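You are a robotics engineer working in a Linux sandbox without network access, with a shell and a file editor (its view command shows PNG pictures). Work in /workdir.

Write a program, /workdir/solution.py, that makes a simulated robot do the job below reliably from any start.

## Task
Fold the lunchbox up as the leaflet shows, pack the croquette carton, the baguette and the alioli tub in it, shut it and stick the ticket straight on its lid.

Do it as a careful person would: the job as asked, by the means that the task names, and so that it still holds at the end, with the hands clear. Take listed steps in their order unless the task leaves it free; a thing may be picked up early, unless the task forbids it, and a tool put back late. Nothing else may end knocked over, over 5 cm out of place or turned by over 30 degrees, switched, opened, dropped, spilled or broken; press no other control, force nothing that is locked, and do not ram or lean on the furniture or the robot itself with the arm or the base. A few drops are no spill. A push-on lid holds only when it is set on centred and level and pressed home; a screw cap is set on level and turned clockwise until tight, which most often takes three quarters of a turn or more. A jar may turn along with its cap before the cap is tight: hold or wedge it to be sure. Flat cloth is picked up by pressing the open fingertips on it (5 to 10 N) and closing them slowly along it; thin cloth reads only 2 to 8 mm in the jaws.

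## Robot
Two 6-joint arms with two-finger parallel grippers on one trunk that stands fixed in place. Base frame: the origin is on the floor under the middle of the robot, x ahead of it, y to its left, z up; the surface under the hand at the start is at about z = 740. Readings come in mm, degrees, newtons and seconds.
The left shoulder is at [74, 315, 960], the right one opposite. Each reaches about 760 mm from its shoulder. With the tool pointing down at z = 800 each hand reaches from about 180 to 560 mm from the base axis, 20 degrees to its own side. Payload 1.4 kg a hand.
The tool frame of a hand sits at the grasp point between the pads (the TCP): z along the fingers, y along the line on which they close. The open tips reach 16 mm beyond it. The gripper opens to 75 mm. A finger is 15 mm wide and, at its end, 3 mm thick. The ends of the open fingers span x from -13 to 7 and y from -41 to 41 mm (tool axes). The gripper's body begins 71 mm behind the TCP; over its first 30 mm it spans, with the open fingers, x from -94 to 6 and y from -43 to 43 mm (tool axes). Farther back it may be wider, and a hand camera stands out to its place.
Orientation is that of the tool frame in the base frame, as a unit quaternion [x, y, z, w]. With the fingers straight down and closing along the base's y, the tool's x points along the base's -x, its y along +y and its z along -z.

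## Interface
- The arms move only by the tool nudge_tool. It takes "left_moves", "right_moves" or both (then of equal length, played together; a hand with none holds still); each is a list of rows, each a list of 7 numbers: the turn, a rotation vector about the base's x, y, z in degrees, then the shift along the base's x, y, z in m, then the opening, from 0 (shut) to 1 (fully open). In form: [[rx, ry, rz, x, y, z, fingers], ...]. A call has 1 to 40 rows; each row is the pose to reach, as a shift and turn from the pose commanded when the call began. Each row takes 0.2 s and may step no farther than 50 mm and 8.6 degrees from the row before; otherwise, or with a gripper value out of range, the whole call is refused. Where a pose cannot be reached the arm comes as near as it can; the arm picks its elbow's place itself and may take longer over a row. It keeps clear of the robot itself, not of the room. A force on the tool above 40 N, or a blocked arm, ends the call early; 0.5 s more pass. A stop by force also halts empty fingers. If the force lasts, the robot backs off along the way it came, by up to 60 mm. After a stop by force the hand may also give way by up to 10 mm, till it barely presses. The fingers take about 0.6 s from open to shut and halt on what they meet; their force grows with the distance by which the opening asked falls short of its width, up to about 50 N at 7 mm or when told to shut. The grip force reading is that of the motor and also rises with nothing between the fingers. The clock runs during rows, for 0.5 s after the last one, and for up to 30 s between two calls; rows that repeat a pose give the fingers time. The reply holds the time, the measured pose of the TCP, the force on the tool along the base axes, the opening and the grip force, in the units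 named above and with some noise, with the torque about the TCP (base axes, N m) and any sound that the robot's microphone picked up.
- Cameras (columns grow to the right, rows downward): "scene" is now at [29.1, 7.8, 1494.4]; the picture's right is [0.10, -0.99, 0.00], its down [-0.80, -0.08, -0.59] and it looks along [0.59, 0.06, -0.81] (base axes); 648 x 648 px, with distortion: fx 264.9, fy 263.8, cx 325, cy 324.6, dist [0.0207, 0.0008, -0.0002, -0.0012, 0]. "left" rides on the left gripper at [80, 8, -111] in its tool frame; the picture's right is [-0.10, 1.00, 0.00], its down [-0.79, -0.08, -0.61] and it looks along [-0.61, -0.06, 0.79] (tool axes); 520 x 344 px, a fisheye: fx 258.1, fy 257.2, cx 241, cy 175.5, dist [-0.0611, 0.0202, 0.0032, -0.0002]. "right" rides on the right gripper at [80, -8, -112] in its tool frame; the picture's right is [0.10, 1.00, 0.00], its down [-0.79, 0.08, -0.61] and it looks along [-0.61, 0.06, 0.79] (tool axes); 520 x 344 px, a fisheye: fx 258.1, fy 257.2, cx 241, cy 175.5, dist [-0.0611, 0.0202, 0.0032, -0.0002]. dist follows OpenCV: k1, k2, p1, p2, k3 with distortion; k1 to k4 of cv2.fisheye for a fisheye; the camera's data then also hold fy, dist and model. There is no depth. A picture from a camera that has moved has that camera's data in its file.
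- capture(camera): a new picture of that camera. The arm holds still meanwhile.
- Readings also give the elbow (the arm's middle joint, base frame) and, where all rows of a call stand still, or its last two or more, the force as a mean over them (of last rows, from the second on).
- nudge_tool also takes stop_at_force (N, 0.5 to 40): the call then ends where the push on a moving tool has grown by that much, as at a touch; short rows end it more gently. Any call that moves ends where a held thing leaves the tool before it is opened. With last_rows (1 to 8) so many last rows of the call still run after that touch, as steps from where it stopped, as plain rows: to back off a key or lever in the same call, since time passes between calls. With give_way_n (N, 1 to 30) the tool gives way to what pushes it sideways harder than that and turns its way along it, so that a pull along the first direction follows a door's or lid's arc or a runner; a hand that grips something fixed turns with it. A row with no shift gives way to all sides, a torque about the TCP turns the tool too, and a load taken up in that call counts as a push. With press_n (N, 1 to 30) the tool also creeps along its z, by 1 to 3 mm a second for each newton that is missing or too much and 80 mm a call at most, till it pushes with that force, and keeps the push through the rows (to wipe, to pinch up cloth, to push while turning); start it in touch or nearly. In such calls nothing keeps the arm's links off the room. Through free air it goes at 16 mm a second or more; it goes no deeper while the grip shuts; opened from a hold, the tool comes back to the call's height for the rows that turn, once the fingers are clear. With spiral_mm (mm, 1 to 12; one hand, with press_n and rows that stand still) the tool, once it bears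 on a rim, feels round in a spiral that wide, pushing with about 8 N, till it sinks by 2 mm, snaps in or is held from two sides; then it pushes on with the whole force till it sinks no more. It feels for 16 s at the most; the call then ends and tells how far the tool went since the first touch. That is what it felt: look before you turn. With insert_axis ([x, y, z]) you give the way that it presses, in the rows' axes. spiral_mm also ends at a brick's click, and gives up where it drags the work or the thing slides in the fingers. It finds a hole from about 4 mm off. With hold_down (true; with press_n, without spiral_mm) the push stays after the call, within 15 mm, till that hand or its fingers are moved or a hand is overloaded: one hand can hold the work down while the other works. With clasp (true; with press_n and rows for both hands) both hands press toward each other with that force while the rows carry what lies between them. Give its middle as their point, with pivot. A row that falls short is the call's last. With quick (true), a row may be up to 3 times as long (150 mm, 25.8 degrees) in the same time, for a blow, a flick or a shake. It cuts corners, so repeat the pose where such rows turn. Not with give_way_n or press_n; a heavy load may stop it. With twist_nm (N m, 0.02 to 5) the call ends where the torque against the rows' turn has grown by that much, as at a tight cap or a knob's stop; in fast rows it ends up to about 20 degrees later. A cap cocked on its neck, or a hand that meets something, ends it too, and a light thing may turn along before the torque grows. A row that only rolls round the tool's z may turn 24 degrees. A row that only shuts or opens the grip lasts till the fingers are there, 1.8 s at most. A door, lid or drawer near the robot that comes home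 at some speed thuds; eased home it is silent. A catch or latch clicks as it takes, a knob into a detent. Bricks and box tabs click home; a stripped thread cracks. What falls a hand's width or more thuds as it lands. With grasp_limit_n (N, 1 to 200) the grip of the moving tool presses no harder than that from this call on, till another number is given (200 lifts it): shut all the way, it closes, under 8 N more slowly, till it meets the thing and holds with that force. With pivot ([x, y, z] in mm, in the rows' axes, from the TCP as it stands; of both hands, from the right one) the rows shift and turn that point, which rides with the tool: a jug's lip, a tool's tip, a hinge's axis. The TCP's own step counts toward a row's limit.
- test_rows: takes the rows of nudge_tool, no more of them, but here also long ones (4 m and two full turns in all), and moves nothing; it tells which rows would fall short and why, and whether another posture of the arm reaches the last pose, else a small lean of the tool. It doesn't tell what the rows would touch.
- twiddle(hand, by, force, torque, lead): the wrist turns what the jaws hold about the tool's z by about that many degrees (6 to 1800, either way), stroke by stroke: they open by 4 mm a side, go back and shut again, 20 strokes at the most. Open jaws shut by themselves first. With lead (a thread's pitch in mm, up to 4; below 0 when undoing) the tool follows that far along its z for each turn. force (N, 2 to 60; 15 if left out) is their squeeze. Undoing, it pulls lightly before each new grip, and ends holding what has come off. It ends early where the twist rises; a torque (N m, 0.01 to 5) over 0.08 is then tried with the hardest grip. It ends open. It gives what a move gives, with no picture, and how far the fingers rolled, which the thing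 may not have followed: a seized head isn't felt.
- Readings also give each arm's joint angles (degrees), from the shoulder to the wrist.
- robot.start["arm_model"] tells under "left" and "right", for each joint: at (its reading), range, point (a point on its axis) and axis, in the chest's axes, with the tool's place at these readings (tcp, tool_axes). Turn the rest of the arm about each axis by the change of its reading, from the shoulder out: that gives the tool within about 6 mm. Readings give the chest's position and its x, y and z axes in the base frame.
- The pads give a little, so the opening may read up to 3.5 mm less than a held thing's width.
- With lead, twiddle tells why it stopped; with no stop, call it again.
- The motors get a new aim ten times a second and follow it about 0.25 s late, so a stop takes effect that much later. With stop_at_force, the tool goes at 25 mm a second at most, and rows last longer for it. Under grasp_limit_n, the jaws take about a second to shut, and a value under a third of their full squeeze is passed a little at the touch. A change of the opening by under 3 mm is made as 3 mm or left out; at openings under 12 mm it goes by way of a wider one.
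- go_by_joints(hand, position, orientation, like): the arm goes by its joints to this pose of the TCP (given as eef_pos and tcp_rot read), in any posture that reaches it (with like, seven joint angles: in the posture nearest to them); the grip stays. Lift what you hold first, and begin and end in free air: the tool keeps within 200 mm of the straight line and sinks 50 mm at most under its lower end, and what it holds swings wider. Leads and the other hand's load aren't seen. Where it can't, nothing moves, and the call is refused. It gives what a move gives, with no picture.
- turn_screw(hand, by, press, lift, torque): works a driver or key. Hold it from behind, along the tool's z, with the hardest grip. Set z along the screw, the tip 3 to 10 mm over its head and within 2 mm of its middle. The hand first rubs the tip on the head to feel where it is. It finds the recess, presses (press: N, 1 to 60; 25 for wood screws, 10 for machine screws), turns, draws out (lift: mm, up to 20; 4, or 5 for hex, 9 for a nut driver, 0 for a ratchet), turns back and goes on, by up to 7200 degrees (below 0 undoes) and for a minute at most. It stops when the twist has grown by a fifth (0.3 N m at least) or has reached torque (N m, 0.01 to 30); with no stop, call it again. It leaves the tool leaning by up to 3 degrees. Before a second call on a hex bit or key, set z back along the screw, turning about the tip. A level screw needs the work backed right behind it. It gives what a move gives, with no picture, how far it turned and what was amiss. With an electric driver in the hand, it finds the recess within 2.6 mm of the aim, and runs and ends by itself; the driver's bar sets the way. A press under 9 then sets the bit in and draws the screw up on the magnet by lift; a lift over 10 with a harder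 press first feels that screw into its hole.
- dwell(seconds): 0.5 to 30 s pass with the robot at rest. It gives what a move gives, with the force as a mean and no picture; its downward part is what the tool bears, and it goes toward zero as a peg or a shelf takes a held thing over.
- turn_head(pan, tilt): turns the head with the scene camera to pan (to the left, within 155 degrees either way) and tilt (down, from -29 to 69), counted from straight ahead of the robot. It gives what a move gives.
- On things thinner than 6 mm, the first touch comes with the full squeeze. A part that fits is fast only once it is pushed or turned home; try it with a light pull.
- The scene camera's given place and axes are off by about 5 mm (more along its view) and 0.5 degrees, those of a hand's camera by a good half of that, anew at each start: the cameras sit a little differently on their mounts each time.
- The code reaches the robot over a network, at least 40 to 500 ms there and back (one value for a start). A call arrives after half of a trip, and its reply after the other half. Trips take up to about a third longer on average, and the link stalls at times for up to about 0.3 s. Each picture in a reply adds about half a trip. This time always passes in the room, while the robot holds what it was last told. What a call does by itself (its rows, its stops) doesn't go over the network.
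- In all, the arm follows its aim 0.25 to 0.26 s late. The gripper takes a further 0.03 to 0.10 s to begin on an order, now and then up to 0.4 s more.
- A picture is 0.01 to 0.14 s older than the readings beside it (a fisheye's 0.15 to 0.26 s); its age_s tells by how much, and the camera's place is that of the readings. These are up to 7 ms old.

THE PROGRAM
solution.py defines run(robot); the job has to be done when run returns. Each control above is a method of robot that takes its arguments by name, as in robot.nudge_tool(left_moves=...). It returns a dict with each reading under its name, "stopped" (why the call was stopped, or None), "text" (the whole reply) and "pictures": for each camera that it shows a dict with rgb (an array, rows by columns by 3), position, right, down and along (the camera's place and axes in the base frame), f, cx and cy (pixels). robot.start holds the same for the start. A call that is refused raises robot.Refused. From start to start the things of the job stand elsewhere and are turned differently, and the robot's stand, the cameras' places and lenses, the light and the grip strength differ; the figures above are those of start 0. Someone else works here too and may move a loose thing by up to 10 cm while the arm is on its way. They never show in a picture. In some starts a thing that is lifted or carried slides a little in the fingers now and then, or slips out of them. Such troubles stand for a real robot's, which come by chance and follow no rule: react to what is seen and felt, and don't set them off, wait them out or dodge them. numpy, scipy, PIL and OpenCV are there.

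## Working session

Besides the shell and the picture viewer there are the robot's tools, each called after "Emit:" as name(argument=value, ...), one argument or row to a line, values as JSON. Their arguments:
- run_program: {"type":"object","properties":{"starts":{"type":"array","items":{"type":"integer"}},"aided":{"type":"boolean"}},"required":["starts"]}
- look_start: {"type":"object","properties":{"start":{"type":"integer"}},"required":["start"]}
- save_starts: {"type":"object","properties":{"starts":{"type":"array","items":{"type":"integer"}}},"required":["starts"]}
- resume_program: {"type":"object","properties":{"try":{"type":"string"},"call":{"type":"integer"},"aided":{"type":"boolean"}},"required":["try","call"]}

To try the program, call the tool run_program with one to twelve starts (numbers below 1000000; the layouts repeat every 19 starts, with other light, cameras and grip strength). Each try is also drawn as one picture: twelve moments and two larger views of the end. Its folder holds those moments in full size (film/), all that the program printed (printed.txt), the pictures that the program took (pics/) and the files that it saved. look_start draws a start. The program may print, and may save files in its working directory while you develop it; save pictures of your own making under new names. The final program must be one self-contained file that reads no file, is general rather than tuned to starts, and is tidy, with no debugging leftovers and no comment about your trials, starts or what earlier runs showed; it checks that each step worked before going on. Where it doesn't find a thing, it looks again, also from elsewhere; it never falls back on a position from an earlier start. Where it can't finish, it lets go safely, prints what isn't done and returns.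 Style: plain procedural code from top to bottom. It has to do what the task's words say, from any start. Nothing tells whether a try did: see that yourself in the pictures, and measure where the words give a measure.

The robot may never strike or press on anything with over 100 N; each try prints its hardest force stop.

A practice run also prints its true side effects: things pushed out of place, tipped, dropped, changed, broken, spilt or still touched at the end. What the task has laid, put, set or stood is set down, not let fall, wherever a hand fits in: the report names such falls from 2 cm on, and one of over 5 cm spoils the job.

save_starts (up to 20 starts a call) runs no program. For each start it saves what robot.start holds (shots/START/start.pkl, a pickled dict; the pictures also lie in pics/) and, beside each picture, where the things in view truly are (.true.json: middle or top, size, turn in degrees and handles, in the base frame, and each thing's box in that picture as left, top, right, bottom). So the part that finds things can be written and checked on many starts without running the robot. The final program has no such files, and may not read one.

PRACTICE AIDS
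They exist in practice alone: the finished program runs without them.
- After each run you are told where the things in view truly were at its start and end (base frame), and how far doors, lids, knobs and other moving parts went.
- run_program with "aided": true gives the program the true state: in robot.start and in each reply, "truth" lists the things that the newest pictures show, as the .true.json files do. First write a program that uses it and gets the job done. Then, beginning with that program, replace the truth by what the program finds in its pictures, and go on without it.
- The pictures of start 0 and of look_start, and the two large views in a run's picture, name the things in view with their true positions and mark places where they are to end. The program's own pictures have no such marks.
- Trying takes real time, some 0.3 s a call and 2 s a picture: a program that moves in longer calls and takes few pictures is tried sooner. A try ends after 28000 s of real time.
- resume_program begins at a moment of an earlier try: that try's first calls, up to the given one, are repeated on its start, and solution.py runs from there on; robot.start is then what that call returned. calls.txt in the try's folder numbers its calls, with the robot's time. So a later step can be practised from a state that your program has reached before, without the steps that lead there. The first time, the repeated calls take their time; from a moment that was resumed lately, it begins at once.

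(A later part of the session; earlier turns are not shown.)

```bash
cd /workdir && cat src/a_motion.py src/h_run.py
```

```text
"""Folds the lunchbox, packs it, shuts it and sticks the ticket on its lid.

The flat blank first serves to calibrate the cameras and the soft arms. From then on a model of its panels is fitted to the pictures
to tell where it lies and how far each crease is folded. The steps are listed in STEPS at the end; each is checked before the next.
Units: mm, degrees, newtons, and N m for moments.
"""
import re

import cv2
import numpy as np
from scipy.ndimage import map_coordinates
from scipy.spatial.transform import Rotation

HANDS = ("left", "right")
SIDE = {"left": 1, "right": -1}
OTHER = {"left": "right", "right": "left"}
TABLE = 740.0
UP = np.array([0.0, 0.0, 1.0])
DOWN = np.diag([-1.0, 1.0, -1.0])

# What is known so far: the arms, the cameras, the box with its folds, and the other things.
S = {}


class Trouble(Exception):
    """A step did not go as it should."""


def require(condition, complaint):
    if not condition:
        raise Trouble(complaint)


# ---------------------------------------------------------------- geometry

def vec(*v):
    return np.array(v, float)


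def sin(a):
    return np.sin(np.radians(a))


def cos(a):
    return np.cos(np.radians(a))


def norm(v):
    return np.linalg.norm(v, axis=-1)


def unit(v):
    return v / (norm(v)[..., None] + 1e-9)


def rot(v):
    return cv2.Rodrigues(np.radians(np.asarray(v, float)))[0]


def rotvec(R):
    return np.degrees(Rotation.from_matrix(R).as_rotvec())


def turned(yaw):
    return rot([0, 0, yaw])


def heading(v):
    return np.degrees(np.arctan2(v[1], v[0]))


def wrapped(angle, period=360):
    return (angle + period / 2) % period - period / 2


def cross(a, b):
    return a[..., [1, 2, 0]] * b[..., [2, 0, 1]] - a[..., [2, 0, 1]] * b[..., [1, 2, 0]]


# ---------------------------------------------------------------- the arms

JOINTS = [0, 1, 3, 4, 5, 6]
STIFFNESS = vec(80, 80, 80, 10, 10, 10)
FRICTION = vec(0.4, -0.11, -0.1, 0.25, 0.64, 0.64)
FRICTION_GROWTH = vec(0, 0.00343, 0.00373, 0.0091, 0.0032, 0)
SAG = vec(0, 0.13, 0.15, 0, 0, 0)
FLEX = vec(0, 0.0003, 0.0002, 0.0021, 0.002, 0.01)
STRAIGHT_ELBOW = 16
TIP = vec(1, 0, 14.5)
PALM = vec(6, 0, -71)

# An arm's calibration: joint offsets, turn and shift of its camera, turn and shift of its shoulder.
USUAL_CALIBRATION = vec(0, 0.85, -0.1, 0, 0, 0, 0, 0, 0, 0, 0, -2.5, 0, -0.8, 0, 0, 0, 0)
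CALIBRATION_SPREAD = vec(0.4, 0.4, 0.5, 3, 3, 3, 0.25, 0.25, 0.25, 3, 3, 2.5, 0.4, 0.4, 0.7, 12, 9, 4)


def setup(robot):
    S.update(robot=robot, last=robot.start, clicks=0, braced={}, anchor=None, fallen=None, toppled=False, packed=[], locked=[],
             folds={}, things={}, doubted=np.zeros(3), scene=dict(calibration=np.zeros(6)))
    chest = UP * round(robot.start["chest position"][2])
    for hand in HANDS:
        model, picture = robot.start["arm_model"][hand], robot.start["pictures"][hand]
        S[hand] = dict(at=np.array(model["at"])[JOINTS], limits=np.array(model["range"])[JOINTS],
                       points=np.array(model["point"])[JOINTS] + chest, axes=unit(np.array(model["axis"])[JOINTS]),
                       tcp=model["tcp"] + chest, tool=Rotation.from_matrix(np.array(model["tool_axes"]).T).as_matrix(),
                       calibration=USUAL_CALIBRATION, gap=min(75.0, robot.start[hand + "_finger_gap"]), extra=np.zeros(3), load=None)
        S[hand]["limits"][2, 0] = STRAIGHT_ELBOW
        read_joints(hand)
        forget_aim(hand, False)
        p, R = chain(hand, S[hand]["q"])[:2]
        S[hand]["mount"] = (R.T @ (picture["position"] - p), R.T @ camera_axes(picture))


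def camera_axes(picture):
    return Rotation.from_matrix(np.c_[picture["right"], picture["down"], picture["along"]]).as_matrix()


def chain(hand, q):
    """The TCP, the tool's axes and the joints' points and axes, as the robot reckons them."""
    arm = S[hand]
    R, t, points, axes = np.eye(3), np.zeros(3), np.empty((6, 3)), np.empty((6, 3))
    for i in range(6):
        points[i], axes[i] = R @ arm["points"][i] + t, R @ arm["axes"][i]
        R = R @ rot(arm["axes"][i] * (q[i] - arm["at"][i]))
        t = points[i] - R @ arm["points"][i]
    return R @ arm["tcp"] + t, R @ arm["tool"], points, axes


def true_chain(hand, q, calibration=None):
    """The same as they really are, with the point between the fingertips in place of the TCP."""
    c = S[hand]["calibration"] if calibration is None else calibration
    _, R, points, axes = chain(hand, q)
    flex = -FLEX * cross(axes, points[5] + R @ [30, 0, 70] - points)[:, 2]
    p, R, points, axes = chain(hand, q + c[:6] + flex)
    B = rot(c[12:15])
    t = points[0] + c[15:] - B @ points[0]
    return B @ (p + R @ TIP) + t, B @ R, points @ B.T + t, axes @ B.T


def solve(hand, p, R, q, model=true_chain):
    """The joint angles near q for a pose, and by how much they miss it."""
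    limits = S[hand]["limits"]
    for _ in range(50):
        now, R_now, points, axes = model(hand, q)
        error = np.r_[p - now, 150 * cv2.Rodrigues(R @ R_now.T)[0].ravel()]
        if norm(error) < 0.02:
            break
        J = np.r_[cross(axes, now - points).T, 150 * axes.T]
        step = np.degrees(np.linalg.solve(J.T @ J + (30 + 150 * min(norm(error), 60)) * np.eye(6), J.T @ error))
        q = np.clip(q + step * min(1, 15 / np.abs(step).max()), limits[:, 0] + 2, limits[:, 1] - 2)
    return q, norm(error)


def read_joints(hand):
    q = np.array(S["last"][hand + "_joint angles"])[JOINTS]
    S[hand]["q"] = solve(hand, np.array(S["last"][hand + "_eef_pos"]), chain(hand, q)[1], q, chain)[0]


def forget_aim(hand, unsure=True):
    S[hand].update(aim=S[hand]["q"], goal=S[hand]["q"], force=np.zeros(6), unsure=unsure)


def tip_pose(hand):
    return true_chain(hand, S[hand]["q"])[:2]


def goal_pose(hand):
    return true_chain(hand, S[hand]["goal"])[:2]


def gap_of(hand):
    return S["last"][hand + "_finger_gap"]


def take(reply):
    S["last"] = reply
    S["clicks"] += sum(line.count("click") for line in reply["text"].split("\n") if line.startswith("heard"))
    for hand in HANDS:
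        read_joints(hand)
    return reply


def short_rows(rows):
    """Rows of joint aims, with more put between them where one would be too long."""
    out = [{hand: (S[hand]["aim"], None) for hand in rows[0]}]
    for row in rows:
        before, parts = out[-1], 1
        for hand in row:
            (p0, R0), (p1, R1) = chain(hand, before[hand][0])[:2], chain(hand, row[hand][0])[:2]
            parts = max(parts, int(norm(p1 - p0) / 46) + 1, int(norm(rotvec(R1 @ R0.T)) / 8.2) + 1)
        for k in np.arange(1, parts + 1) / parts:
            out.append({hand: (before[hand][0] * (1 - k) + q * k, gap) for hand, (q, gap) in row.items()})
    return out[1:]


def aim_anew(hand):
    """Gives the arm a known aim again after a stop, or after a row has fallen short."""
    for shift in (0, 8, 20):
        p, R = chain(hand, S[hand]["q"])[:2]
        p = p + shift * vec(1, SIDE[hand] / 2, 0.5)
        try:
            take(S["robot"].go_by_joints(hand=hand, position=p.tolist(), orientation=Rotation.from_matrix(R).as_quat().tolist()))
        except S["robot"].Refused:
            continue
        forget_aim(hand, False)
        S[hand]["aim"] = solve(hand, p, R, S[hand]["q"], chain)[0]
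        return
    forget_aim(hand)


def send(aims, **options):
    """Plays each hand's list of (joint aim, gap). It goes on after a passing jolt, but not after a lasting push or a second jolt."""
    jolts = 0
    rows = [{hand: a[min(i, len(a) - 1)] for hand, a in aims.items()} for i in range(max(map(len, aims.values())))]
    while rows:
        rows, moves = short_rows(rows), {}
        part = rows[:40]
        for hand in part[0]:
            p0, R0 = chain(hand, S[hand]["aim"])[:2]
            poses = [(*chain(hand, row[hand][0])[:2], row[hand][1]) for row in part]
            moves[hand + "_moves"] = [np.r_[rotvec(R @ R0.T), (p - p0) / 1000, np.clip(gap / 75, 0, 1)].tolist() for p, R, gap in poses]
        reply = take(S["robot"].nudge_tool(**moves, **options))
        short = {hand: int(row) for hand, row in re.findall(r"(left|right) hand out of reach\D*(\d+)", reply["text"])}
        for hand in part[0]:
            S[hand]["aim"], S[hand]["gap"] = part[min([len(part), *short.values()]) - 1][hand]
        if short and not reply["stopped"]:
            shortfall = max(norm(tip_pose(hand)[0] - goal_pose(hand)[0]) for hand in aims)
            for hand in short:
                aim_anew(hand)
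            require(shortfall < 15, "a hand fell short of its place")
            return
        if not reply["stopped"]:
            rows = rows[40:]
            continue
        take(S["robot"].dwell(seconds=1))
        slipped = "left the tool" in reply["text"]
        jolts += not slipped
        if slipped and S["left"]["load"] or jolts > 1 or max(norm(S["last"][hand + "_contact_force"]) for hand in HANDS) > 35:
            for hand in HANDS:
                forget_aim(hand)
            raise Trouble("something slipped out of the fingers" if slipped else "a hand was stopped on its way")
        row = int(re.search(r"stopped\D*(\d+)", reply["text"]).group(1))
        rows = [{**{hand: (S[hand]["aim"], S[hand]["gap"]) for hand in HANDS}, **r} for r in rows[min(row, len(part)) - 1:]]
        for hand in HANDS:
            S[hand].update(aim=S[hand]["q"], unsure=True)


def way(p=None, R=None, gap=None, force=(0, 0, 0), torque=(0, 0, 0), lever=0.0, speed=150.0, rows=1, free=False):
    """A waypoint for the fingertips, free if well clear of everything. The force acts so far along the tool's y; None keeps what is."""
    return dict(p=p, R=R, gap=gap, force=vec(*force), torque=vec(*torque), lever=lever, speed=speed, rows=rows, free=free)


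def trace(hand, ways):
    """The joint angles, gap and wrench for each row along the ways."""
    q, gap, wrench = S[hand]["goal"], S[hand]["gap"], S[hand]["force"]
    p, R = goal_pose(hand)
    steps = []
    for w in ways:
        p1, R1, gap = (old if w[key] is None else w[key] for key, old in (("p", p), ("R", R), ("gap", gap)))
        wrench1 = np.r_[w["force"], cross(w["lever"] * R1[:, 1], w["force"]) + 1000 * w["torque"]]
        turn = rotvec(R1 @ R.T)
        count = int(np.ceil(max(w["rows"], norm(p1 - p) / (0.2 * w["speed"]), norm(turn) / min(6.5, 2 + 0.04 * w["speed"]))))
        for k in np.arange(1, count + 1) / count:
            q, miss = solve(hand, p + (p1 - p) * k, rot(turn * k) @ R, q)
            require(miss < (60 if w["free"] else 15), "a place is out of reach")
            steps.append((q, gap, wrench + (wrench1 - wrench) * k))
        p, R, wrench = p1, R1, wrench1
    return steps


def push_offset(hand, q, wrench):
    """How far the soft joints have to be aimed beyond q to exert the wrench."""
    p, _, points, axes = true_chain(hand, q)
    return np.degrees((cross(axes, p - points) @ wrench[:3] + axes @ wrench[3:]) / 1000 / STIFFNESS)


def dead_band(hand, q):
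    """How far each joint's aim has to lead before the joint moves; it grows with the weight that the joint bears."""
    _, R, points, axes = chain(hand, q)
    levers = points[4] - points
    levers[4] = points[5] + 100 * R[:, 2] - points[4]
    return FRICTION + FRICTION_GROWTH * np.abs(cross(axes, levers)[:, 2])


def compensate(hand, steps):
    before, limits, aims = S[hand]["q"], S[hand]["limits"], []
    for q, gap, wrench in steps:
        push, band = push_offset(hand, q, wrench), dead_band(hand, q)
        side = np.clip((q - before) / 0.06, -1, 1)
        side = np.where((np.abs(push) > 0.5 * band) & (np.abs(q - before) <= 0.15), np.sign(push), side)
        aims.append((np.clip(q + push + side * band - SAG, limits[:, 0] + 0.5, limits[:, 1] - 0.5), gap))
        before = q
    return aims


def move(ways, squeeze=None):
    """Takes each hand along its ways; squeeze limits the grip from now on."""
    steps = {hand: trace(hand, w) for hand, w in ways.items()}
    aims, S["braced"] = S["braced"], {}
    for hand in steps:
        aims[hand] = compensate(hand, steps[hand])
        S[hand]["goal"], _, S[hand]["force"] = steps[hand][-1]
    send(aims, **({"grasp_limit_n": squeeze} if squeeze else {}))
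    for hand in steps:
        if S[hand]["unsure"] and ways[hand][-1]["free"]:
            aim_anew(hand)


def go(hand, *ways, squeeze=None):
    move({hand: ways}, squeeze)


def settle(hand, tolerance=1.0):
    """Corrects the aim until the fingertips are at their goal."""
    arm = S[hand]
    for _ in range(4):
        if norm(tip_pose(hand)[0] - goal_pose(hand)[0]) <= tolerance:
            return
        error, lead, band = arm["goal"] - arm["q"], arm["aim"] - arm["q"], dead_band(hand, arm["q"])
        pulling = (np.sign(lead) == np.sign(error)) & (np.abs(lead) > 0.6 * band)
        aim = np.where(pulling, arm["aim"] + error, arm["goal"] + 0.9 * np.sign(error) * band - SAG)
        send({hand: [(np.where(np.abs(error) > 0.07, aim, arm["q"] + 0.5 * lead), arm["gap"])]})


def relax(hand):
    """Takes all push off the hand where it stands."""
    S[hand].update(goal=S[hand]["q"], force=np.zeros(6))
    send({hand: [(S[hand]["q"], S[hand]["gap"])] * 2})


def brace(hand, point, force=(0, 0, 0), torque=(0, 0, 0)):
    """Has the hand bear this load as well, from the other hand's next move on."""
    arm, force = S[hand], vec(*force)
    wrench = arm["force"] + np.r_[force, cross(point - goal_pose(hand)[0], force) + 1000 * vec(*torque)]
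    S["braced"] = {hand: [(arm["goal"] + push_offset(hand, arm["goal"], wrench) - SAG, arm["gap"])]}


def follow(hand, *ways, limit=5.0, stride=12.0, braced=False):
    """Goes along the ways in short calls, and after each adds the push that it takes to keep the fingertips on them."""
    arm = S[hand]
    extra = arm["extra"] * np.any(arm["force"])
    for w in ways:
        (p0, R0), gap0, force0 = goal_pose(hand), arm["gap"], arm["force"][:3] - extra
        turn = rotvec(w["R"] @ R0.T)
        count = int(np.ceil(max(1, (norm(w["p"] - p0) + abs(w["gap"] - gap0) / 2) / stride)))
        for k in np.arange(1, count + 1) / count:
            part = dict(w, p=p0 + (w["p"] - p0) * k, R=rot(turn * k) @ R0, gap=gap0 + (w["gap"] - gap0) * k,
                        force=force0 + (w["force"] - force0) * k + extra)
            if braced:
                brace(OTHER[hand], part["p"], -part["force"])
            go(hand, part, dict(part, rows=1))
            p, _, points, axes = true_chain(hand, arm["q"])
            levers = cross(axes, p - points)
            extra = extra + 0.7 * np.linalg.solve(levers.T @ (levers / STIFFNESS[:, None]) / 1000, part["p"] - p)
            arm["extra"] = extra = unit(extra) * min(limit, norm(extra))


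def bearing(hand, p):
    return heading(S[hand]["points"][0] - p) % 360


def attitude(camera, swing=0.0, tilt=0.0):
    """The tool with its camera toward that azimuth, swung toward the camera and tilted toward a finger."""
    return turned(camera - 180) @ rot([tilt, 0, 0]) @ rot([0, -swing, 0]) @ DOWN


def wrist_turn(hand, p, R):
    return wrapped(heading(cross(UP, R[:, 1])) - bearing(hand, p))


def posture(hand, p, R):
    """The joint angles for a pose that is well within reach, or None."""
    q, miss = solve(hand, p, R, vec(bearing(hand, p) - 180, 30, 90, 20, 90, -wrist_turn(hand, p, R)))
    return q if miss < 1 and q[2] > 28 and abs(q[3]) < 80 and abs(q[5]) < 111 else None


def hover(hand, p, R=None, gap=None, speed=250):
    """A way to p in free air, with the tool leant toward the shoulder as far as it takes to get there."""
    R = goal_pose(hand)[1] if R is None else R
    axis = unit(cross(UP, S[hand]["points"][0] - p))
    lean = next((a for a in range(0, 61, 4) if posture(hand, p, rot(a * axis) @ R) is not None), 0)
    return way(p, rot(lean * axis) @ R, gap, speed=speed, free=p[2] > TABLE + 95)


def travel(hand, p, R, gap=None, speed=220):
    """Ways through free air that turn the wrist the way round that its range allows."""
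    p0, R0 = goal_pose(hand)
    turn0, turn1 = wrist_turn(hand, p0, R0), wrist_turn(hand, p, R)
    lean0, lean1 = attitude(bearing(hand, p0) + turn0).T @ R0, attitude(bearing(hand, p) + turn1).T @ R
    ways = []
    for k in (0.25, 0.5, 0.75, 1):
        between = p0 + (p - p0) * k
        upright = attitude(bearing(hand, between) + turn0 + (turn1 - turn0) * k)
        ways.append(hover(hand, between, upright @ rot(k * rotvec(lean1 @ lean0.T)) @ lean0, gap, speed))
    return ways


def above(p, height):
    return vec(p[0], p[1], TABLE + height)


def lift(hand, height=130):
    p = goal_pose(hand)[0]
    go(hand, way(p + 15 * UP, speed=50), hover(hand, above(p, height)))


def park(*hands):
    """Takes the hands up and aside, out of the scene camera's view of the table, and opens those that are empty."""
    ways = {}
    for hand in hands:
        p, home = goal_pose(hand)[0], vec(250, SIDE[hand] * 430, 980)
        if norm(p - home) > 5:
            ways[hand] = [hover(hand, above(p, max(p[2] - TABLE, 160))), way(home, attitude(180, 5), speed=250, free=True),
                          way(gap=None if S[hand]["load"] else 75, rows=2, free=True)]
    if ways:
        move(ways, 200)


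# ---------------------------------------------------------------- the job

def is_found():
    return "seen" in S


def is_calibrated(hand):
    return "calibrated" in S[hand]


def is_clear():
    return "station" in S and not in_the_way()


def back_ear_stands(hand):
    return fold(hand + " back ear") > 78


def back_wall_is_creased():
    return fold("back") > 26


def front_wall_is_creased():
    return fold("front") > 60


def front_ear_stands(hand):
    return fold(hand + " front ear") > 75


def side_is_creased(hand):
    return fold(hand + " outer") + curl_of(hand) / 3 > 22


def right_side_holds():
    return latched("right")


def left_side_holds():
    return latched("left")


def flaps_stand():
    return min(fold("left wing"), fold("right wing")) > 70 and fold("tuck") > 58


def lid_is_creased():
    return lid_lean() > 33


def lid_is_shut():
    return lid_lean() > 85


# What is to be done, the step that does it, its arguments, and how to tell that it is done.
STEPS = [("find the lunchbox", calibrate_scene, [], is_found),
         ("calibrate the left arm", calibrate_arm, ["left"], is_calibrated),
         ("calibrate the right arm", calibrate_arm, ["right"], is_calibrated),
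         ("make room", clear_table, [], is_clear),
         ("fold the left back ear", fold_back_ear, ["left"], back_ear_stands),
         ("fold the right back ear", fold_back_ear, ["right"], back_ear_stands),
         ("crease the back wall", crease_back_wall, [], back_wall_is_creased),
         ("crease the front wall", crease_front_wall, [], front_wall_is_creased),
         ("fold the right front ear", fold_front_ear, ["right"], front_ear_stands),
         ("fold the left front ear", fold_front_ear, ["left"], front_ear_stands),
         ("crease the left side", crease_side, ["left"], side_is_creased),
         ("crease the right side", crease_side, ["right"], side_is_creased),
         ("close the right side", close_right_side, [], right_side_holds),
         ("close the left side", close_left_side, [], left_side_holds),
         ("pack the baguette", pack, ["baguette"], is_packed),
         ("pack the croquette carton", pack, ["croquette carton"], is_packed),
         ("pack the alioli tub", pack, ["alioli tub"], is_packed),
         ("fold the lid's flaps", crease_lid_flaps, [], flaps_stand),
         ("crease the lid", crease_lid, [], lid_is_creased),
         ("shut the lid", shut_lid, [], lid_is_shut),
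         ("stick the ticket on", stick_ticket, [], is_stuck),
         ("press the lid home", shut_lid, [], lid_is_shut)]


def withdraw():
    """Sets held food down, lets go of the lunchbox and takes both hands clear."""
    S.update(braced={}, anchor=None)
    food, S["left"]["load"] = S["left"]["load"], None
    for hand in HANDS:
        relax(hand)
    if food:
        shut_gently(food)
        if holds(food):
            S["left"]["load"] = food
            lift("left", 110)
            put_on_table()
        else:
            S["fallen"] = food
    for hand in sorted(HANDS, key=lambda hand: -tip_pose(hand)[0][2]):
        if not S[hand]["load"]:
            go(hand, way(tip_pose(hand)[0] + 2 * UP, gap=min(75, gap_of(hand) + 25), rows=3), squeeze=200)
        lift(hand, max(130, tip_pose(hand)[0][2] - TABLE + 30))
    park(*HANDS)


def perform(task, step, arguments, done):
    """Tries a step up to eight times, each time after a new look at everything, and tells whether it is done."""
    for attempt in range(8):
        S["attempt"] = attempt
        try:
            if attempt:
                withdraw()
                survey()
            if not done(*arguments):
                step(*arguments)
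            if done(*arguments):
                return True
            print(task + ": it did not take")
        except (Trouble, S["robot"].Refused) as trouble:
            print(task + ":", trouble)
    return False


def run(robot):
    setup(robot)
    for number, step in enumerate(STEPS):
        if not perform(*step):
            print("Not done:", ", ".join(task for task, *_ in STEPS[number:]))
            break
    try:
        withdraw()
    except (Trouble, robot.Refused) as trouble:
        print("The hands could not be taken clear:", trouble)
```

```bash
cd /workdir && cat src/e_pack.py src/b_model.py
```

```text
# ---------------------------------------------------------------- the food

# The squeeze that each bears, how high the fingertips take it, its place in the box, the hand's lean there,
# and how far beyond its middle the fingertips may lie on it to draw it nearer.
FOODS = {"baguette": dict(squeeze=5, height=6.5, place=(32, -16), lean=17, beyond=(28, 20)),
         "croquette carton": dict(squeeze=7.5, height=21, place=(-15, -30), lean=2, beyond=(7, -8, -20)),
         "alioli tub": dict(squeeze=7.5, height=30, place=(-14, 59), lean=5, beyond=(7, -8, -20))}


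def from_shoulder(p):
    return norm(p[:2] - S["left"]["points"][0][:2])


def others_on_table(name):
    return [other for other in FOODS if other != name and other not in S["packed"]]


def room_around(name, rims):
    """How far the food lies from these rims and from the other food."""
    place = S["things"][name]
    cloud = block(-SIZES[name] / 2, SIZES[name] / 2, 9) @ turned(place[2]).T + above(place, 20)
    return min([distance_to(name, rims)] + [distance_to(other, cloud) for other in others_on_table(name)])


def lane(name):
    """Points on the way from the food to the left arm."""
    return np.linspace(above(S["things"][name], 20), vec(380, 300, TABLE + 20), 20)


def lies_in_box(name):
    return latched("left") and np.all(np.abs(in_box(above(S["things"][name], 0))[:2]) < (60, 95))


def fits(name, p, R, gap, margin=10):
    """Whether the left hand gets there with ease, and without touching the robot, the lunchbox or other food."""
    cloud, frames = (np.concatenate(hand_shapes(gap)) - TIP) @ R.T + p, panel_frames(S["box"], S["folds"])
    rims, spokes = box_rims(frames), ((p - 100 * R[:, 2], cloud), (p, cloud[(cloud - p) @ R[:, 2] > -20]))
    return (np.all((cloud[:, 0] > 200) | (cloud[:, 2] > 875)) and cloud[:, 2].min() > TABLE
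            and all(distance_to(other, cloud) > 3 for other in others_on_table(name))
            and all(first_hit(frames, hub, ends - hub)[0].min() > 1 for hub, ends in spokes)
            and np.all(norm(rims[rims[:, 2] > TABLE + 8, None] - cloud) > margin)
            and posture("left", p + (12, 0, 0), R) is not None and posture("left", p - 45 * R[:, 2] + 25 * UP, R) is not None)


def grasp_pose(name, bottom, camera, swing, lean=0):
    height = FOODS[name]["height"] + 4 * sin(swing) + 8 * abs(sin(lean))
    return bottom + turned(camera) @ vec(-9 * sin(swing), 0, height), attitude(camera, swing, lean)


def bottom_of(name):
    """Where the food rests; for the toppled tub, where it would stand if it were righted about its lid."""
    return above(S["things"][name], 3 * lies_in_box(name) - 11 * is_toppled(name))


def upright_swing(name, camera, swing):
    """The swing at which food that is taken with this azimuth and swing is upright."""
    return swing - TOPPLE * is_toppled(name) * np.sign(cos(camera - S["things"][name][2]))


def lean_in_box(p):
    return np.clip(9 + in_box(p)[0] / 2, -5, 17)


def hand_angles(name, ahead, askew):
    """The azimuths and swings with which the hand may take the food, the best first."""
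    turns = sorted((wrapped(S["things"][name][2] + askew + k - ahead) for k in (0, 180)), key=abs)
    if is_toppled(name):
        return sorted(((ahead + turn, swing) for swing in range(-24, 55, 6) for turn in turns),
                      key=lambda angles: abs(upright_swing(name, *angles) - 15))
    if name == "alioli tub":
        turns = [0, -30, 30, -60, 60, -90, 90]
    return [(ahead + turn, swing) for swing in (*range(12, 55, 6), 0) for turn in turns]


def plan_grasp(name):
    """The azimuth, swing, lean and gap with which the left hand can take the food, or None."""
    p, width = bottom_of(name), SIZES[name][1]
    ahead, choices = bearing("left", p), [(0, 0, 75, 10), (0, 0, width + 14, 10), (0, 0, width + 8, 3)]
    if lies_in_box(name):
        ahead = S["box"][2] + 90
        choices = [(askew, lean_in_box(p) + more, min(75, width + room + askew / 2), 0)
                   for askew in (0, 10, 20, 30) for room in (14, 10, 6) for more in (0, 5, -5)]
    for askew, lean, gap, margin in choices:
        for camera, swing in hand_angles(name, ahead, askew):
            if fits(name, *grasp_pose(name, p, camera, swing, lean), gap, margin):
                return camera, swing, lean, gap
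    return None


def plan_drag(name):
    """The poses with which the left fingertips draw the food, by its top, to where it can be taken, or None."""
    start, rims = S["things"][name], box_rims(panel_frames(S["box"], S["folds"]))
    if lies_in_box(name):
        (u, v), top = FOODS[name]["place"], SIZES[name][2] + 3 + 11 * is_toppled(name)
        path = np.linspace(above(start, top), at(min(u + 5, 6), v, top), 5)
        return [(p, held(90, 16, lean_in_box(p))) for p in path] if norm(path[-1] - path[0]) > 8 else None
    camera, room = bearing("left", above(start, 0)), min(12, room_around(name, rims) - 2)
    touches = [(turned(camera) @ vec(-far, 0, SIZES[name][2] + 2 - max(0, far - 20)), swing)
               for far in FOODS[name]["beyond"] for swing in range(24, 61, 4)]
    touches = [(touch, swing) for touch, swing in touches if fits(name, above(start, 0) + touch, attitude(camera, swing), 22)]
    goals = sorted((vec(x, y, start[2]) for x in (425, 385) for y in range(270, 471, 40)), key=lambda goal: norm(goal - start))
    for touch, swing in touches[:1]:
        for goal in goals:
            poses = []
            for k in np.linspace(0, 1, 9):
                S["things"][name] = start + (goal - start) * k
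                pose = (above(S["things"][name], 0) + touch, attitude(camera, swing + (24 - swing) * k))
                if room_around(name, rims) > room and fits(name, *pose, 22):
                    poses.append(pose)
            good = len(poses) == 9 and norm(goal - start) > 45 and plan_grasp(name)
            S["things"][name] = start
            if good:
                return poses
    return None


def drag(name, poses):
    (p, R), (end, R_end) = poses[0], poses[-1]
    go("left", *travel("left", above(p - 70 * R[:, 2], 130), R, 22), hover("left", p - 40 * R[:, 2] + 25 * UP, R, speed=100), squeeze=200)
    if not lies_in_box(name):
        spot("left", name)
    go("left", way(above(p, max(SIZES[name][2], p[2] - TABLE) + 10), R, speed=50))
    settle("left", 2)
    go("left", way(p, speed=20), way(force=-2.5 * UP, rows=4))
    probe("on top", "left")
    rise = max(0, (tip_pose("left")[0] - p)[2]) * UP
    go("left", *[way(point + rise, R, force=unit(end - p) - 2.5 * UP, speed=80) for point, R in poses[1:]], way(force=-2 * UP, rows=2))
    probe("dragged", "left")
    go("left", way(rows=2), way(end + 25 * UP, speed=50), hover("left", above(end, 130), R_end))


def get_at(name):
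    """Plans a grasp of the food. If there is none, it first draws the food nearer or sets other food aside."""
    movable = others_on_table(name)
    for _ in range(6):
        find_things(name, *others_on_table(name))
        if lies_in_box(name):
            look()
        plan = plan_grasp(name)
        if plan:
            return plan
        poses = plan_drag(name)
        if poses:
            drag(name, poses)
            continue
        movable.sort(key=lambda other: distance_to(other, lane(name)))
        other = next((other for other in movable if plan_grasp(other) or plan_drag(other)), None)
        if not other or lies_in_box(name):
            break
        movable.remove(other)
        set_aside(other)
    S["fallen"] = None
    raise Trouble("the fingers cannot get at the " + name)


def shut_gently(name):
    """Closes the fingers softly until they meet the food, and only then squeezes as hard as it bears."""
    for _ in range(7):
        before = gap_of("left")
        go("left", way(gap=0, rows=4), squeeze=0.7 * FOODS[name]["squeeze"])
        if before - gap_of("left") < 1:
            break
    go("left", way(rows=2), squeeze=FOODS[name]["squeeze"])


def holds(name):
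    return gap_of("left") > 0.55 * SIZES[name][1]


def pick(name):
    """Takes the food up in the left hand, and notes the swing at which to set it down."""
    camera, swing, lean, gap = get_at(name)
    p, R = grasp_pose(name, bottom_of(name), camera, swing, lean)
    go("left", *travel("left", above(p - 60 * R[:, 2], 140), R, gap), way(p - 45 * R[:, 2] + 30 * UP, R), squeeze=200)
    yaw, on_table = S["things"][name][2], not lies_in_box(name)
    if on_table:
        spot("left", name)
    for back, speed in ((35, 60), (18, 40), (0, 30)):
        p, R = grasp_pose(name, bottom_of(name), camera + wrapped(S["things"][name][2] - yaw, 180), swing, lean)
        go("left", way(p - back * R[:, 2], R, speed=speed))
        if on_table:
            spot("left", name)
        probe("nearing", "left")
        require((tip_pose("left")[0] - goal_pose("left")[0])[2] < 8, "the hand met something on its way to the " + name)
        settle("left")
    shut_gently(name)
    probe("gripped", "left", S["last"]["left_grasp_force"])
    require(holds(name), "the fingers missed the " + name)
    S["left"].update(load=name, swing=np.clip(upright_swing(name, camera, swing), -18, 54))
    S["fallen"] = None
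    if on_table:
        go("left", way(p + 25 * UP, speed=40), hover("left", p + 55 * UP - 25 * R[:, 2] * (1, 1, 0), R, speed=80))
    else:
        go("left", way(p + 25 * UP, speed=40), way(above(p, 110), speed=80), way(at(-15, 200, 110), held(90, swing), speed=130))
    probe("lifted", "left")


def check_hold():
    require(holds(S["left"]["load"]), "something slipped out of the fingers")


def carry(p, R):
    go("left", *travel("left", p, R, speed=130))
    check_hold()


def set_down(p, R, *via):
    settle("left", 1.5)
    probe("above", "left")
    follow("left", *[way(point, R, 0, speed=30) for point in (*via, p + UP)], limit=2, stride=18)
    probe("down", "left")
    check_hold()
    S["left"]["load"] = None
    go("left", way(gap=gap_of("left") + 6, rows=3), squeeze=200)
    go("left", way(p - 25 * R[:, 2], speed=30), way(p - 75 * R[:, 2], speed=80), way(above(p - 75 * R[:, 2], 130)))
    probe("left", "left")


def footprint():
    """The rims of the blank all along its way from where it lies to where it is folded."""
    boxes = [*np.linspace(S["box"], vec(325, 0, 0) + S["station"], 12), *np.linspace(vec(325, 0, 0), vec(405, 0, 0), 4) + S["station"]]
    return np.concatenate([box_rims(panel_frames(box, {"back": 35 * (k > 12)})) for k, box in enumerate(boxes)])


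def free_place(name, swing):
    """A place near the left arm that is clear of the lunchbox, of the other food and, if it can be, of the lanes to that food."""
    rims = box_rims(panel_frames(S["box"], S["folds"])) if fold("left outer") > 70 else footprint()
    best = (0, None)
    for y in range(260, 501, 20):
        for x in range(500, 319, -30):
            S["things"][name] = vec(x, y, 0)
            room = min(35, room_around(name, rims))
            score = room + 0.3 * min([125] + [distance_to(name, lane(other)) for other in others_on_table(name)])
            if room > 0 and score > best[0] and fits(name, *grasp_pose(name, vec(x, y, TABLE), 180, swing), 75):
                best = (score, vec(x, y, 0))
    require(best[0], "there is no room for the " + name)
    return best[1]


def put_on_table():
    name, swing = S["left"]["load"], S["left"]["swing"]
    S["things"][name] = free_place(name, swing)
    p, R = grasp_pose(name, above(S["things"][name], 0), 180, swing)
    carry(above(p, goal_pose("left")[0][2] - TABLE), R)
    set_down(p, R)


def set_aside(name):
    pick(name)
    put_on_table()


def in_the_way():
    rims = footprint()
    return sorted((name for name in FOODS if distance_to(name, rims) < 28), key=lambda name: from_shoulder(S["things"][name]))


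def clear_table():
    """Chooses where to fold, clear of the robot and the feeder, and moves the food that lies there."""
    find_things(*FOODS, "ticket")
    offsets = [(true_chain(hand, q)[0] - chain(hand, q)[0])[0] for hand in HANDS for q in [posture(hand, vec(350, 0, 760), attitude(180))]]
    for y in range(0, 41, 10):
        S["station"] = vec(max(offsets[0] - 2, offsets[1] - 10, -5), y, 0)
        if distance_to("feeder", box_rims(panel_frames(vec(400, 0, 0) + S["station"], {}))) > 40:
            break
    probe("station", S["station"], offsets)
    for _ in range(5):
        if in_the_way():
            set_aside(in_the_way()[0])
            find_things(*FOODS)


def pack(name):
    """Takes the food up, anew if the hold is awkward, lowers it into the box clear of the lid and lays it in its place."""
    pick(name)
    for _ in range(3):
        if S["left"]["swing"] > 30 or is_toppled(name) or lies_in_box(name):
            put_on_table()
            pick(name)
    require(not is_toppled(name), "the tub does not stand")
    swing, height = S["left"]["swing"], FOODS[name]["height"] + 72 + SIZES[name][0] / 7
    go("left", hover("left", above(goal_pose("left")[0], height - 18), speed=100))
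    carry(at(-15, 215, height), held(90, swing))
    look()
    u, v = FOODS[name]["place"]
    p, R = grasp_pose(name, at(u, v, 3), S["box"][2] + 90, swing, FOODS[name]["lean"])
    entry = p + along(min(0, 12 - u), 0, 0)
    go("left", *travel("left", above(entry, height), R, speed=160), way(), way(entry + 42 * UP, speed=110))
    check_hold()
    set_down(p, R, entry + 14 * UP)
    go("left", way(at(-20, 200, 150)))
    look()


def is_packed(name):
    """Whether the food lies in its place. What fell into the box is not packed until it has been laid anew."""
    place = vec(*at(*FOODS[name]["place"], 0)[:2], S["box"][2] + 90)
    if name not in (*S["packed"], S["fallen"]) and find_thing(snap("scene"), name, place, 16, 10, 3)[0] > 1:
        S["packed"].append(name)
    return name in S["packed"]


# ---------------------------------------------------------------- the lunchbox
# Its frame: u toward the lid, v to the left, z up from the table. A fold is 0 when flat and 90 when done.

def mirrored(half):
    return [(u, -v) for u, v in half[::-1]]


def make_panels():
    """Each panel's parent, a point on its crease, the crease's direction and its outline in the flat blank."""
    panels = {}
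    for name, parent, u, half in (
            ("base", "table", 61.5, [(-61.5, 103.2), (61.5, 103.2)]),
            ("front", "base", -61.5, [(-113.5, 0.01), (-116.5, 7.5), (-124, 11), (-124, 99.8), (-61.5, 99.8)]),
            ("back", "base", 61.5, [(61.5, 99.8), (124.5, 99.8)]),
            ("lid", "back", 124.5, [(124.5, 91.7), (244.5, 91.7)]),
            ("tuck", "lid", 244.5, [(244.5, 87.2), (281, 87), (291, 83.5), (298.3, 76), (301, 66)])):
        panels[name] = (parent, vec(u, 0, 1.5), vec(0, np.sign(u - np.mean(half, 0)[0]), 0), half + mirrored(half))
    ear = [(65, 99.8), (65, 152.8), (69, 156.8), (106.6, 156.8), (120.4, 134), (122.5, 99.8)]
    wing = [(127, 91.7), (130.6, 105.3), (140.3, 119.6), (156.4, 133), (178.6, 145.7), (219.7, 145.7), (238, 91.7)]
    for hand, side in SIDE.items():
        for name, parent, v, outline in (
                ("front ear", "front", 99.8, [(-u, v) for u, v in ear[::-1]]),
                ("back ear", "back", 99.8, ear),
                ("outer", "base", 103.2, [(-62.5, 103.2), (-62.5, 166.3), (62.5, 166.3), (62.5, 103.2)]),
                ("top", hand + " outer", 166.3, [(-59, 166.3), (-59, 173.1), (59, 173.1), (59, 166.3)]),
                ("inner", hand + " top", 173.1, [(-58.3, 173.1), (-55.8, 234.3), (55.8, 234.3), (58.3, 173.1)]),
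                ("wing", "lid", 91.7, wing)):
            panels[hand + " " + name] = (parent, vec(0, side * v, 1.5), vec(side, 0, 0), outline if side > 0 else mirrored(outline))
    return panels


def rim(outline, step):
    """Points along an outline, and the outward direction at each."""
    corners = np.c_[outline, np.zeros(len(outline))]
    sense = np.sign(cross(corners, np.roll(corners, -1, 0))[:, 2].sum())
    points, outward = [], []
    for a, b in zip(corners, np.roll(corners, -1, 0)):
        count = int(round(norm(b - a) / step))
        points += [a + (b - a) * (k + 0.5) / count for k in range(count)]
        outward += [sense * cross(unit(b - a), UP)] * count
    return np.array(points), np.array(outward)


def make_chart():
    """The number of the panel at each half millimetre of the flat blank."""
    chart = np.full((1280, 1280), 255, np.uint8)
    for number, panel in enumerate(PANELS.values()):
        cv2.fillPoly(chart, [np.int32((np.array(panel[3]) + 320) * 32)], number, shift=4)
    return chart


PANELS = make_panels()
RIMS = [rim(panel[3], 6) for panel in PANELS.values()]
CHART = make_chart()


def panel_frames(box, folds):
    """For each panel the turn and shift that take it from the flat blank to where it is."""
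    frames = {"table": (turned(box[2]), vec(box[0], box[1], TABLE))}
    for name, (parent, crease, axis, _) in PANELS.items():
        (R0, t0), R = frames[parent], rot(axis * folds.get(name, 0.0))
        frames[name] = (R0 @ R, t0 + R0 @ (crease - R @ crease))
    return list(frames.values())[1:]


def box_rims(frames):
    return np.concatenate([(points + 1.5 * UP) @ R.T + t for (points, _), (R, t) in zip(RIMS, frames)])


def first_hit(frames, eye, directions):
    """How far each ray from the eye goes before it meets a panel, and that panel's number."""
    depth, panel = np.full(len(directions), np.inf), np.full(len(directions), -1)
    for number, (R, t) in enumerate(frames):
        origin, d = (eye - t) @ R, directions @ R
        reach = (1.5 - origin[2]) / (d[:, 2] + 1e-12)
        cell = np.clip((origin[:2] + reach[:, None] * d[:, :2] + 320) * 2 + 0.5, 0, 1279).astype(int)
        hit = (CHART[cell[:, 1], cell[:, 0]] == number) & (reach > 0) & (reach < depth)
        depth[hit], panel[hit] = reach[hit], number
    return depth, panel


def along(*direction):
    return turned(S["box"][2]) @ vec(*direction)


def at(u, v, z):
    return above(S["box"], 0) + along(u, v, z)


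def in_box(p):
    return (p - at(0, 0, 0)) @ turned(S["box"][2])


def held(camera, swing=0.0, tilt=0.0):
    return attitude(S["box"][2] + camera, swing, tilt)


def fold(name):
    return S["folds"].get(name, 0.0)


def curl_of(hand):
    return fold(hand + " top") + fold(hand + " inner")


# ---------------------------------------------------------------- the other things
# Each is kept as its middle's x and y and the heading of its length.

SIZES = {"baguette": vec(129, 41, 31), "croquette carton": vec(110, 52, 32), "alioli tub": vec(56, 56, 43),
         "ticket": vec(80, 60, 75), "feeder": vec(118, 120, 75)}


def distance_to(name, points):
    place, size = S["things"][name], SIZES[name]
    local = (points - above(place, size[2] / 2)) @ turned(place[2])
    return norm(np.maximum(np.abs(local) - size / 2, 0)).min()
```

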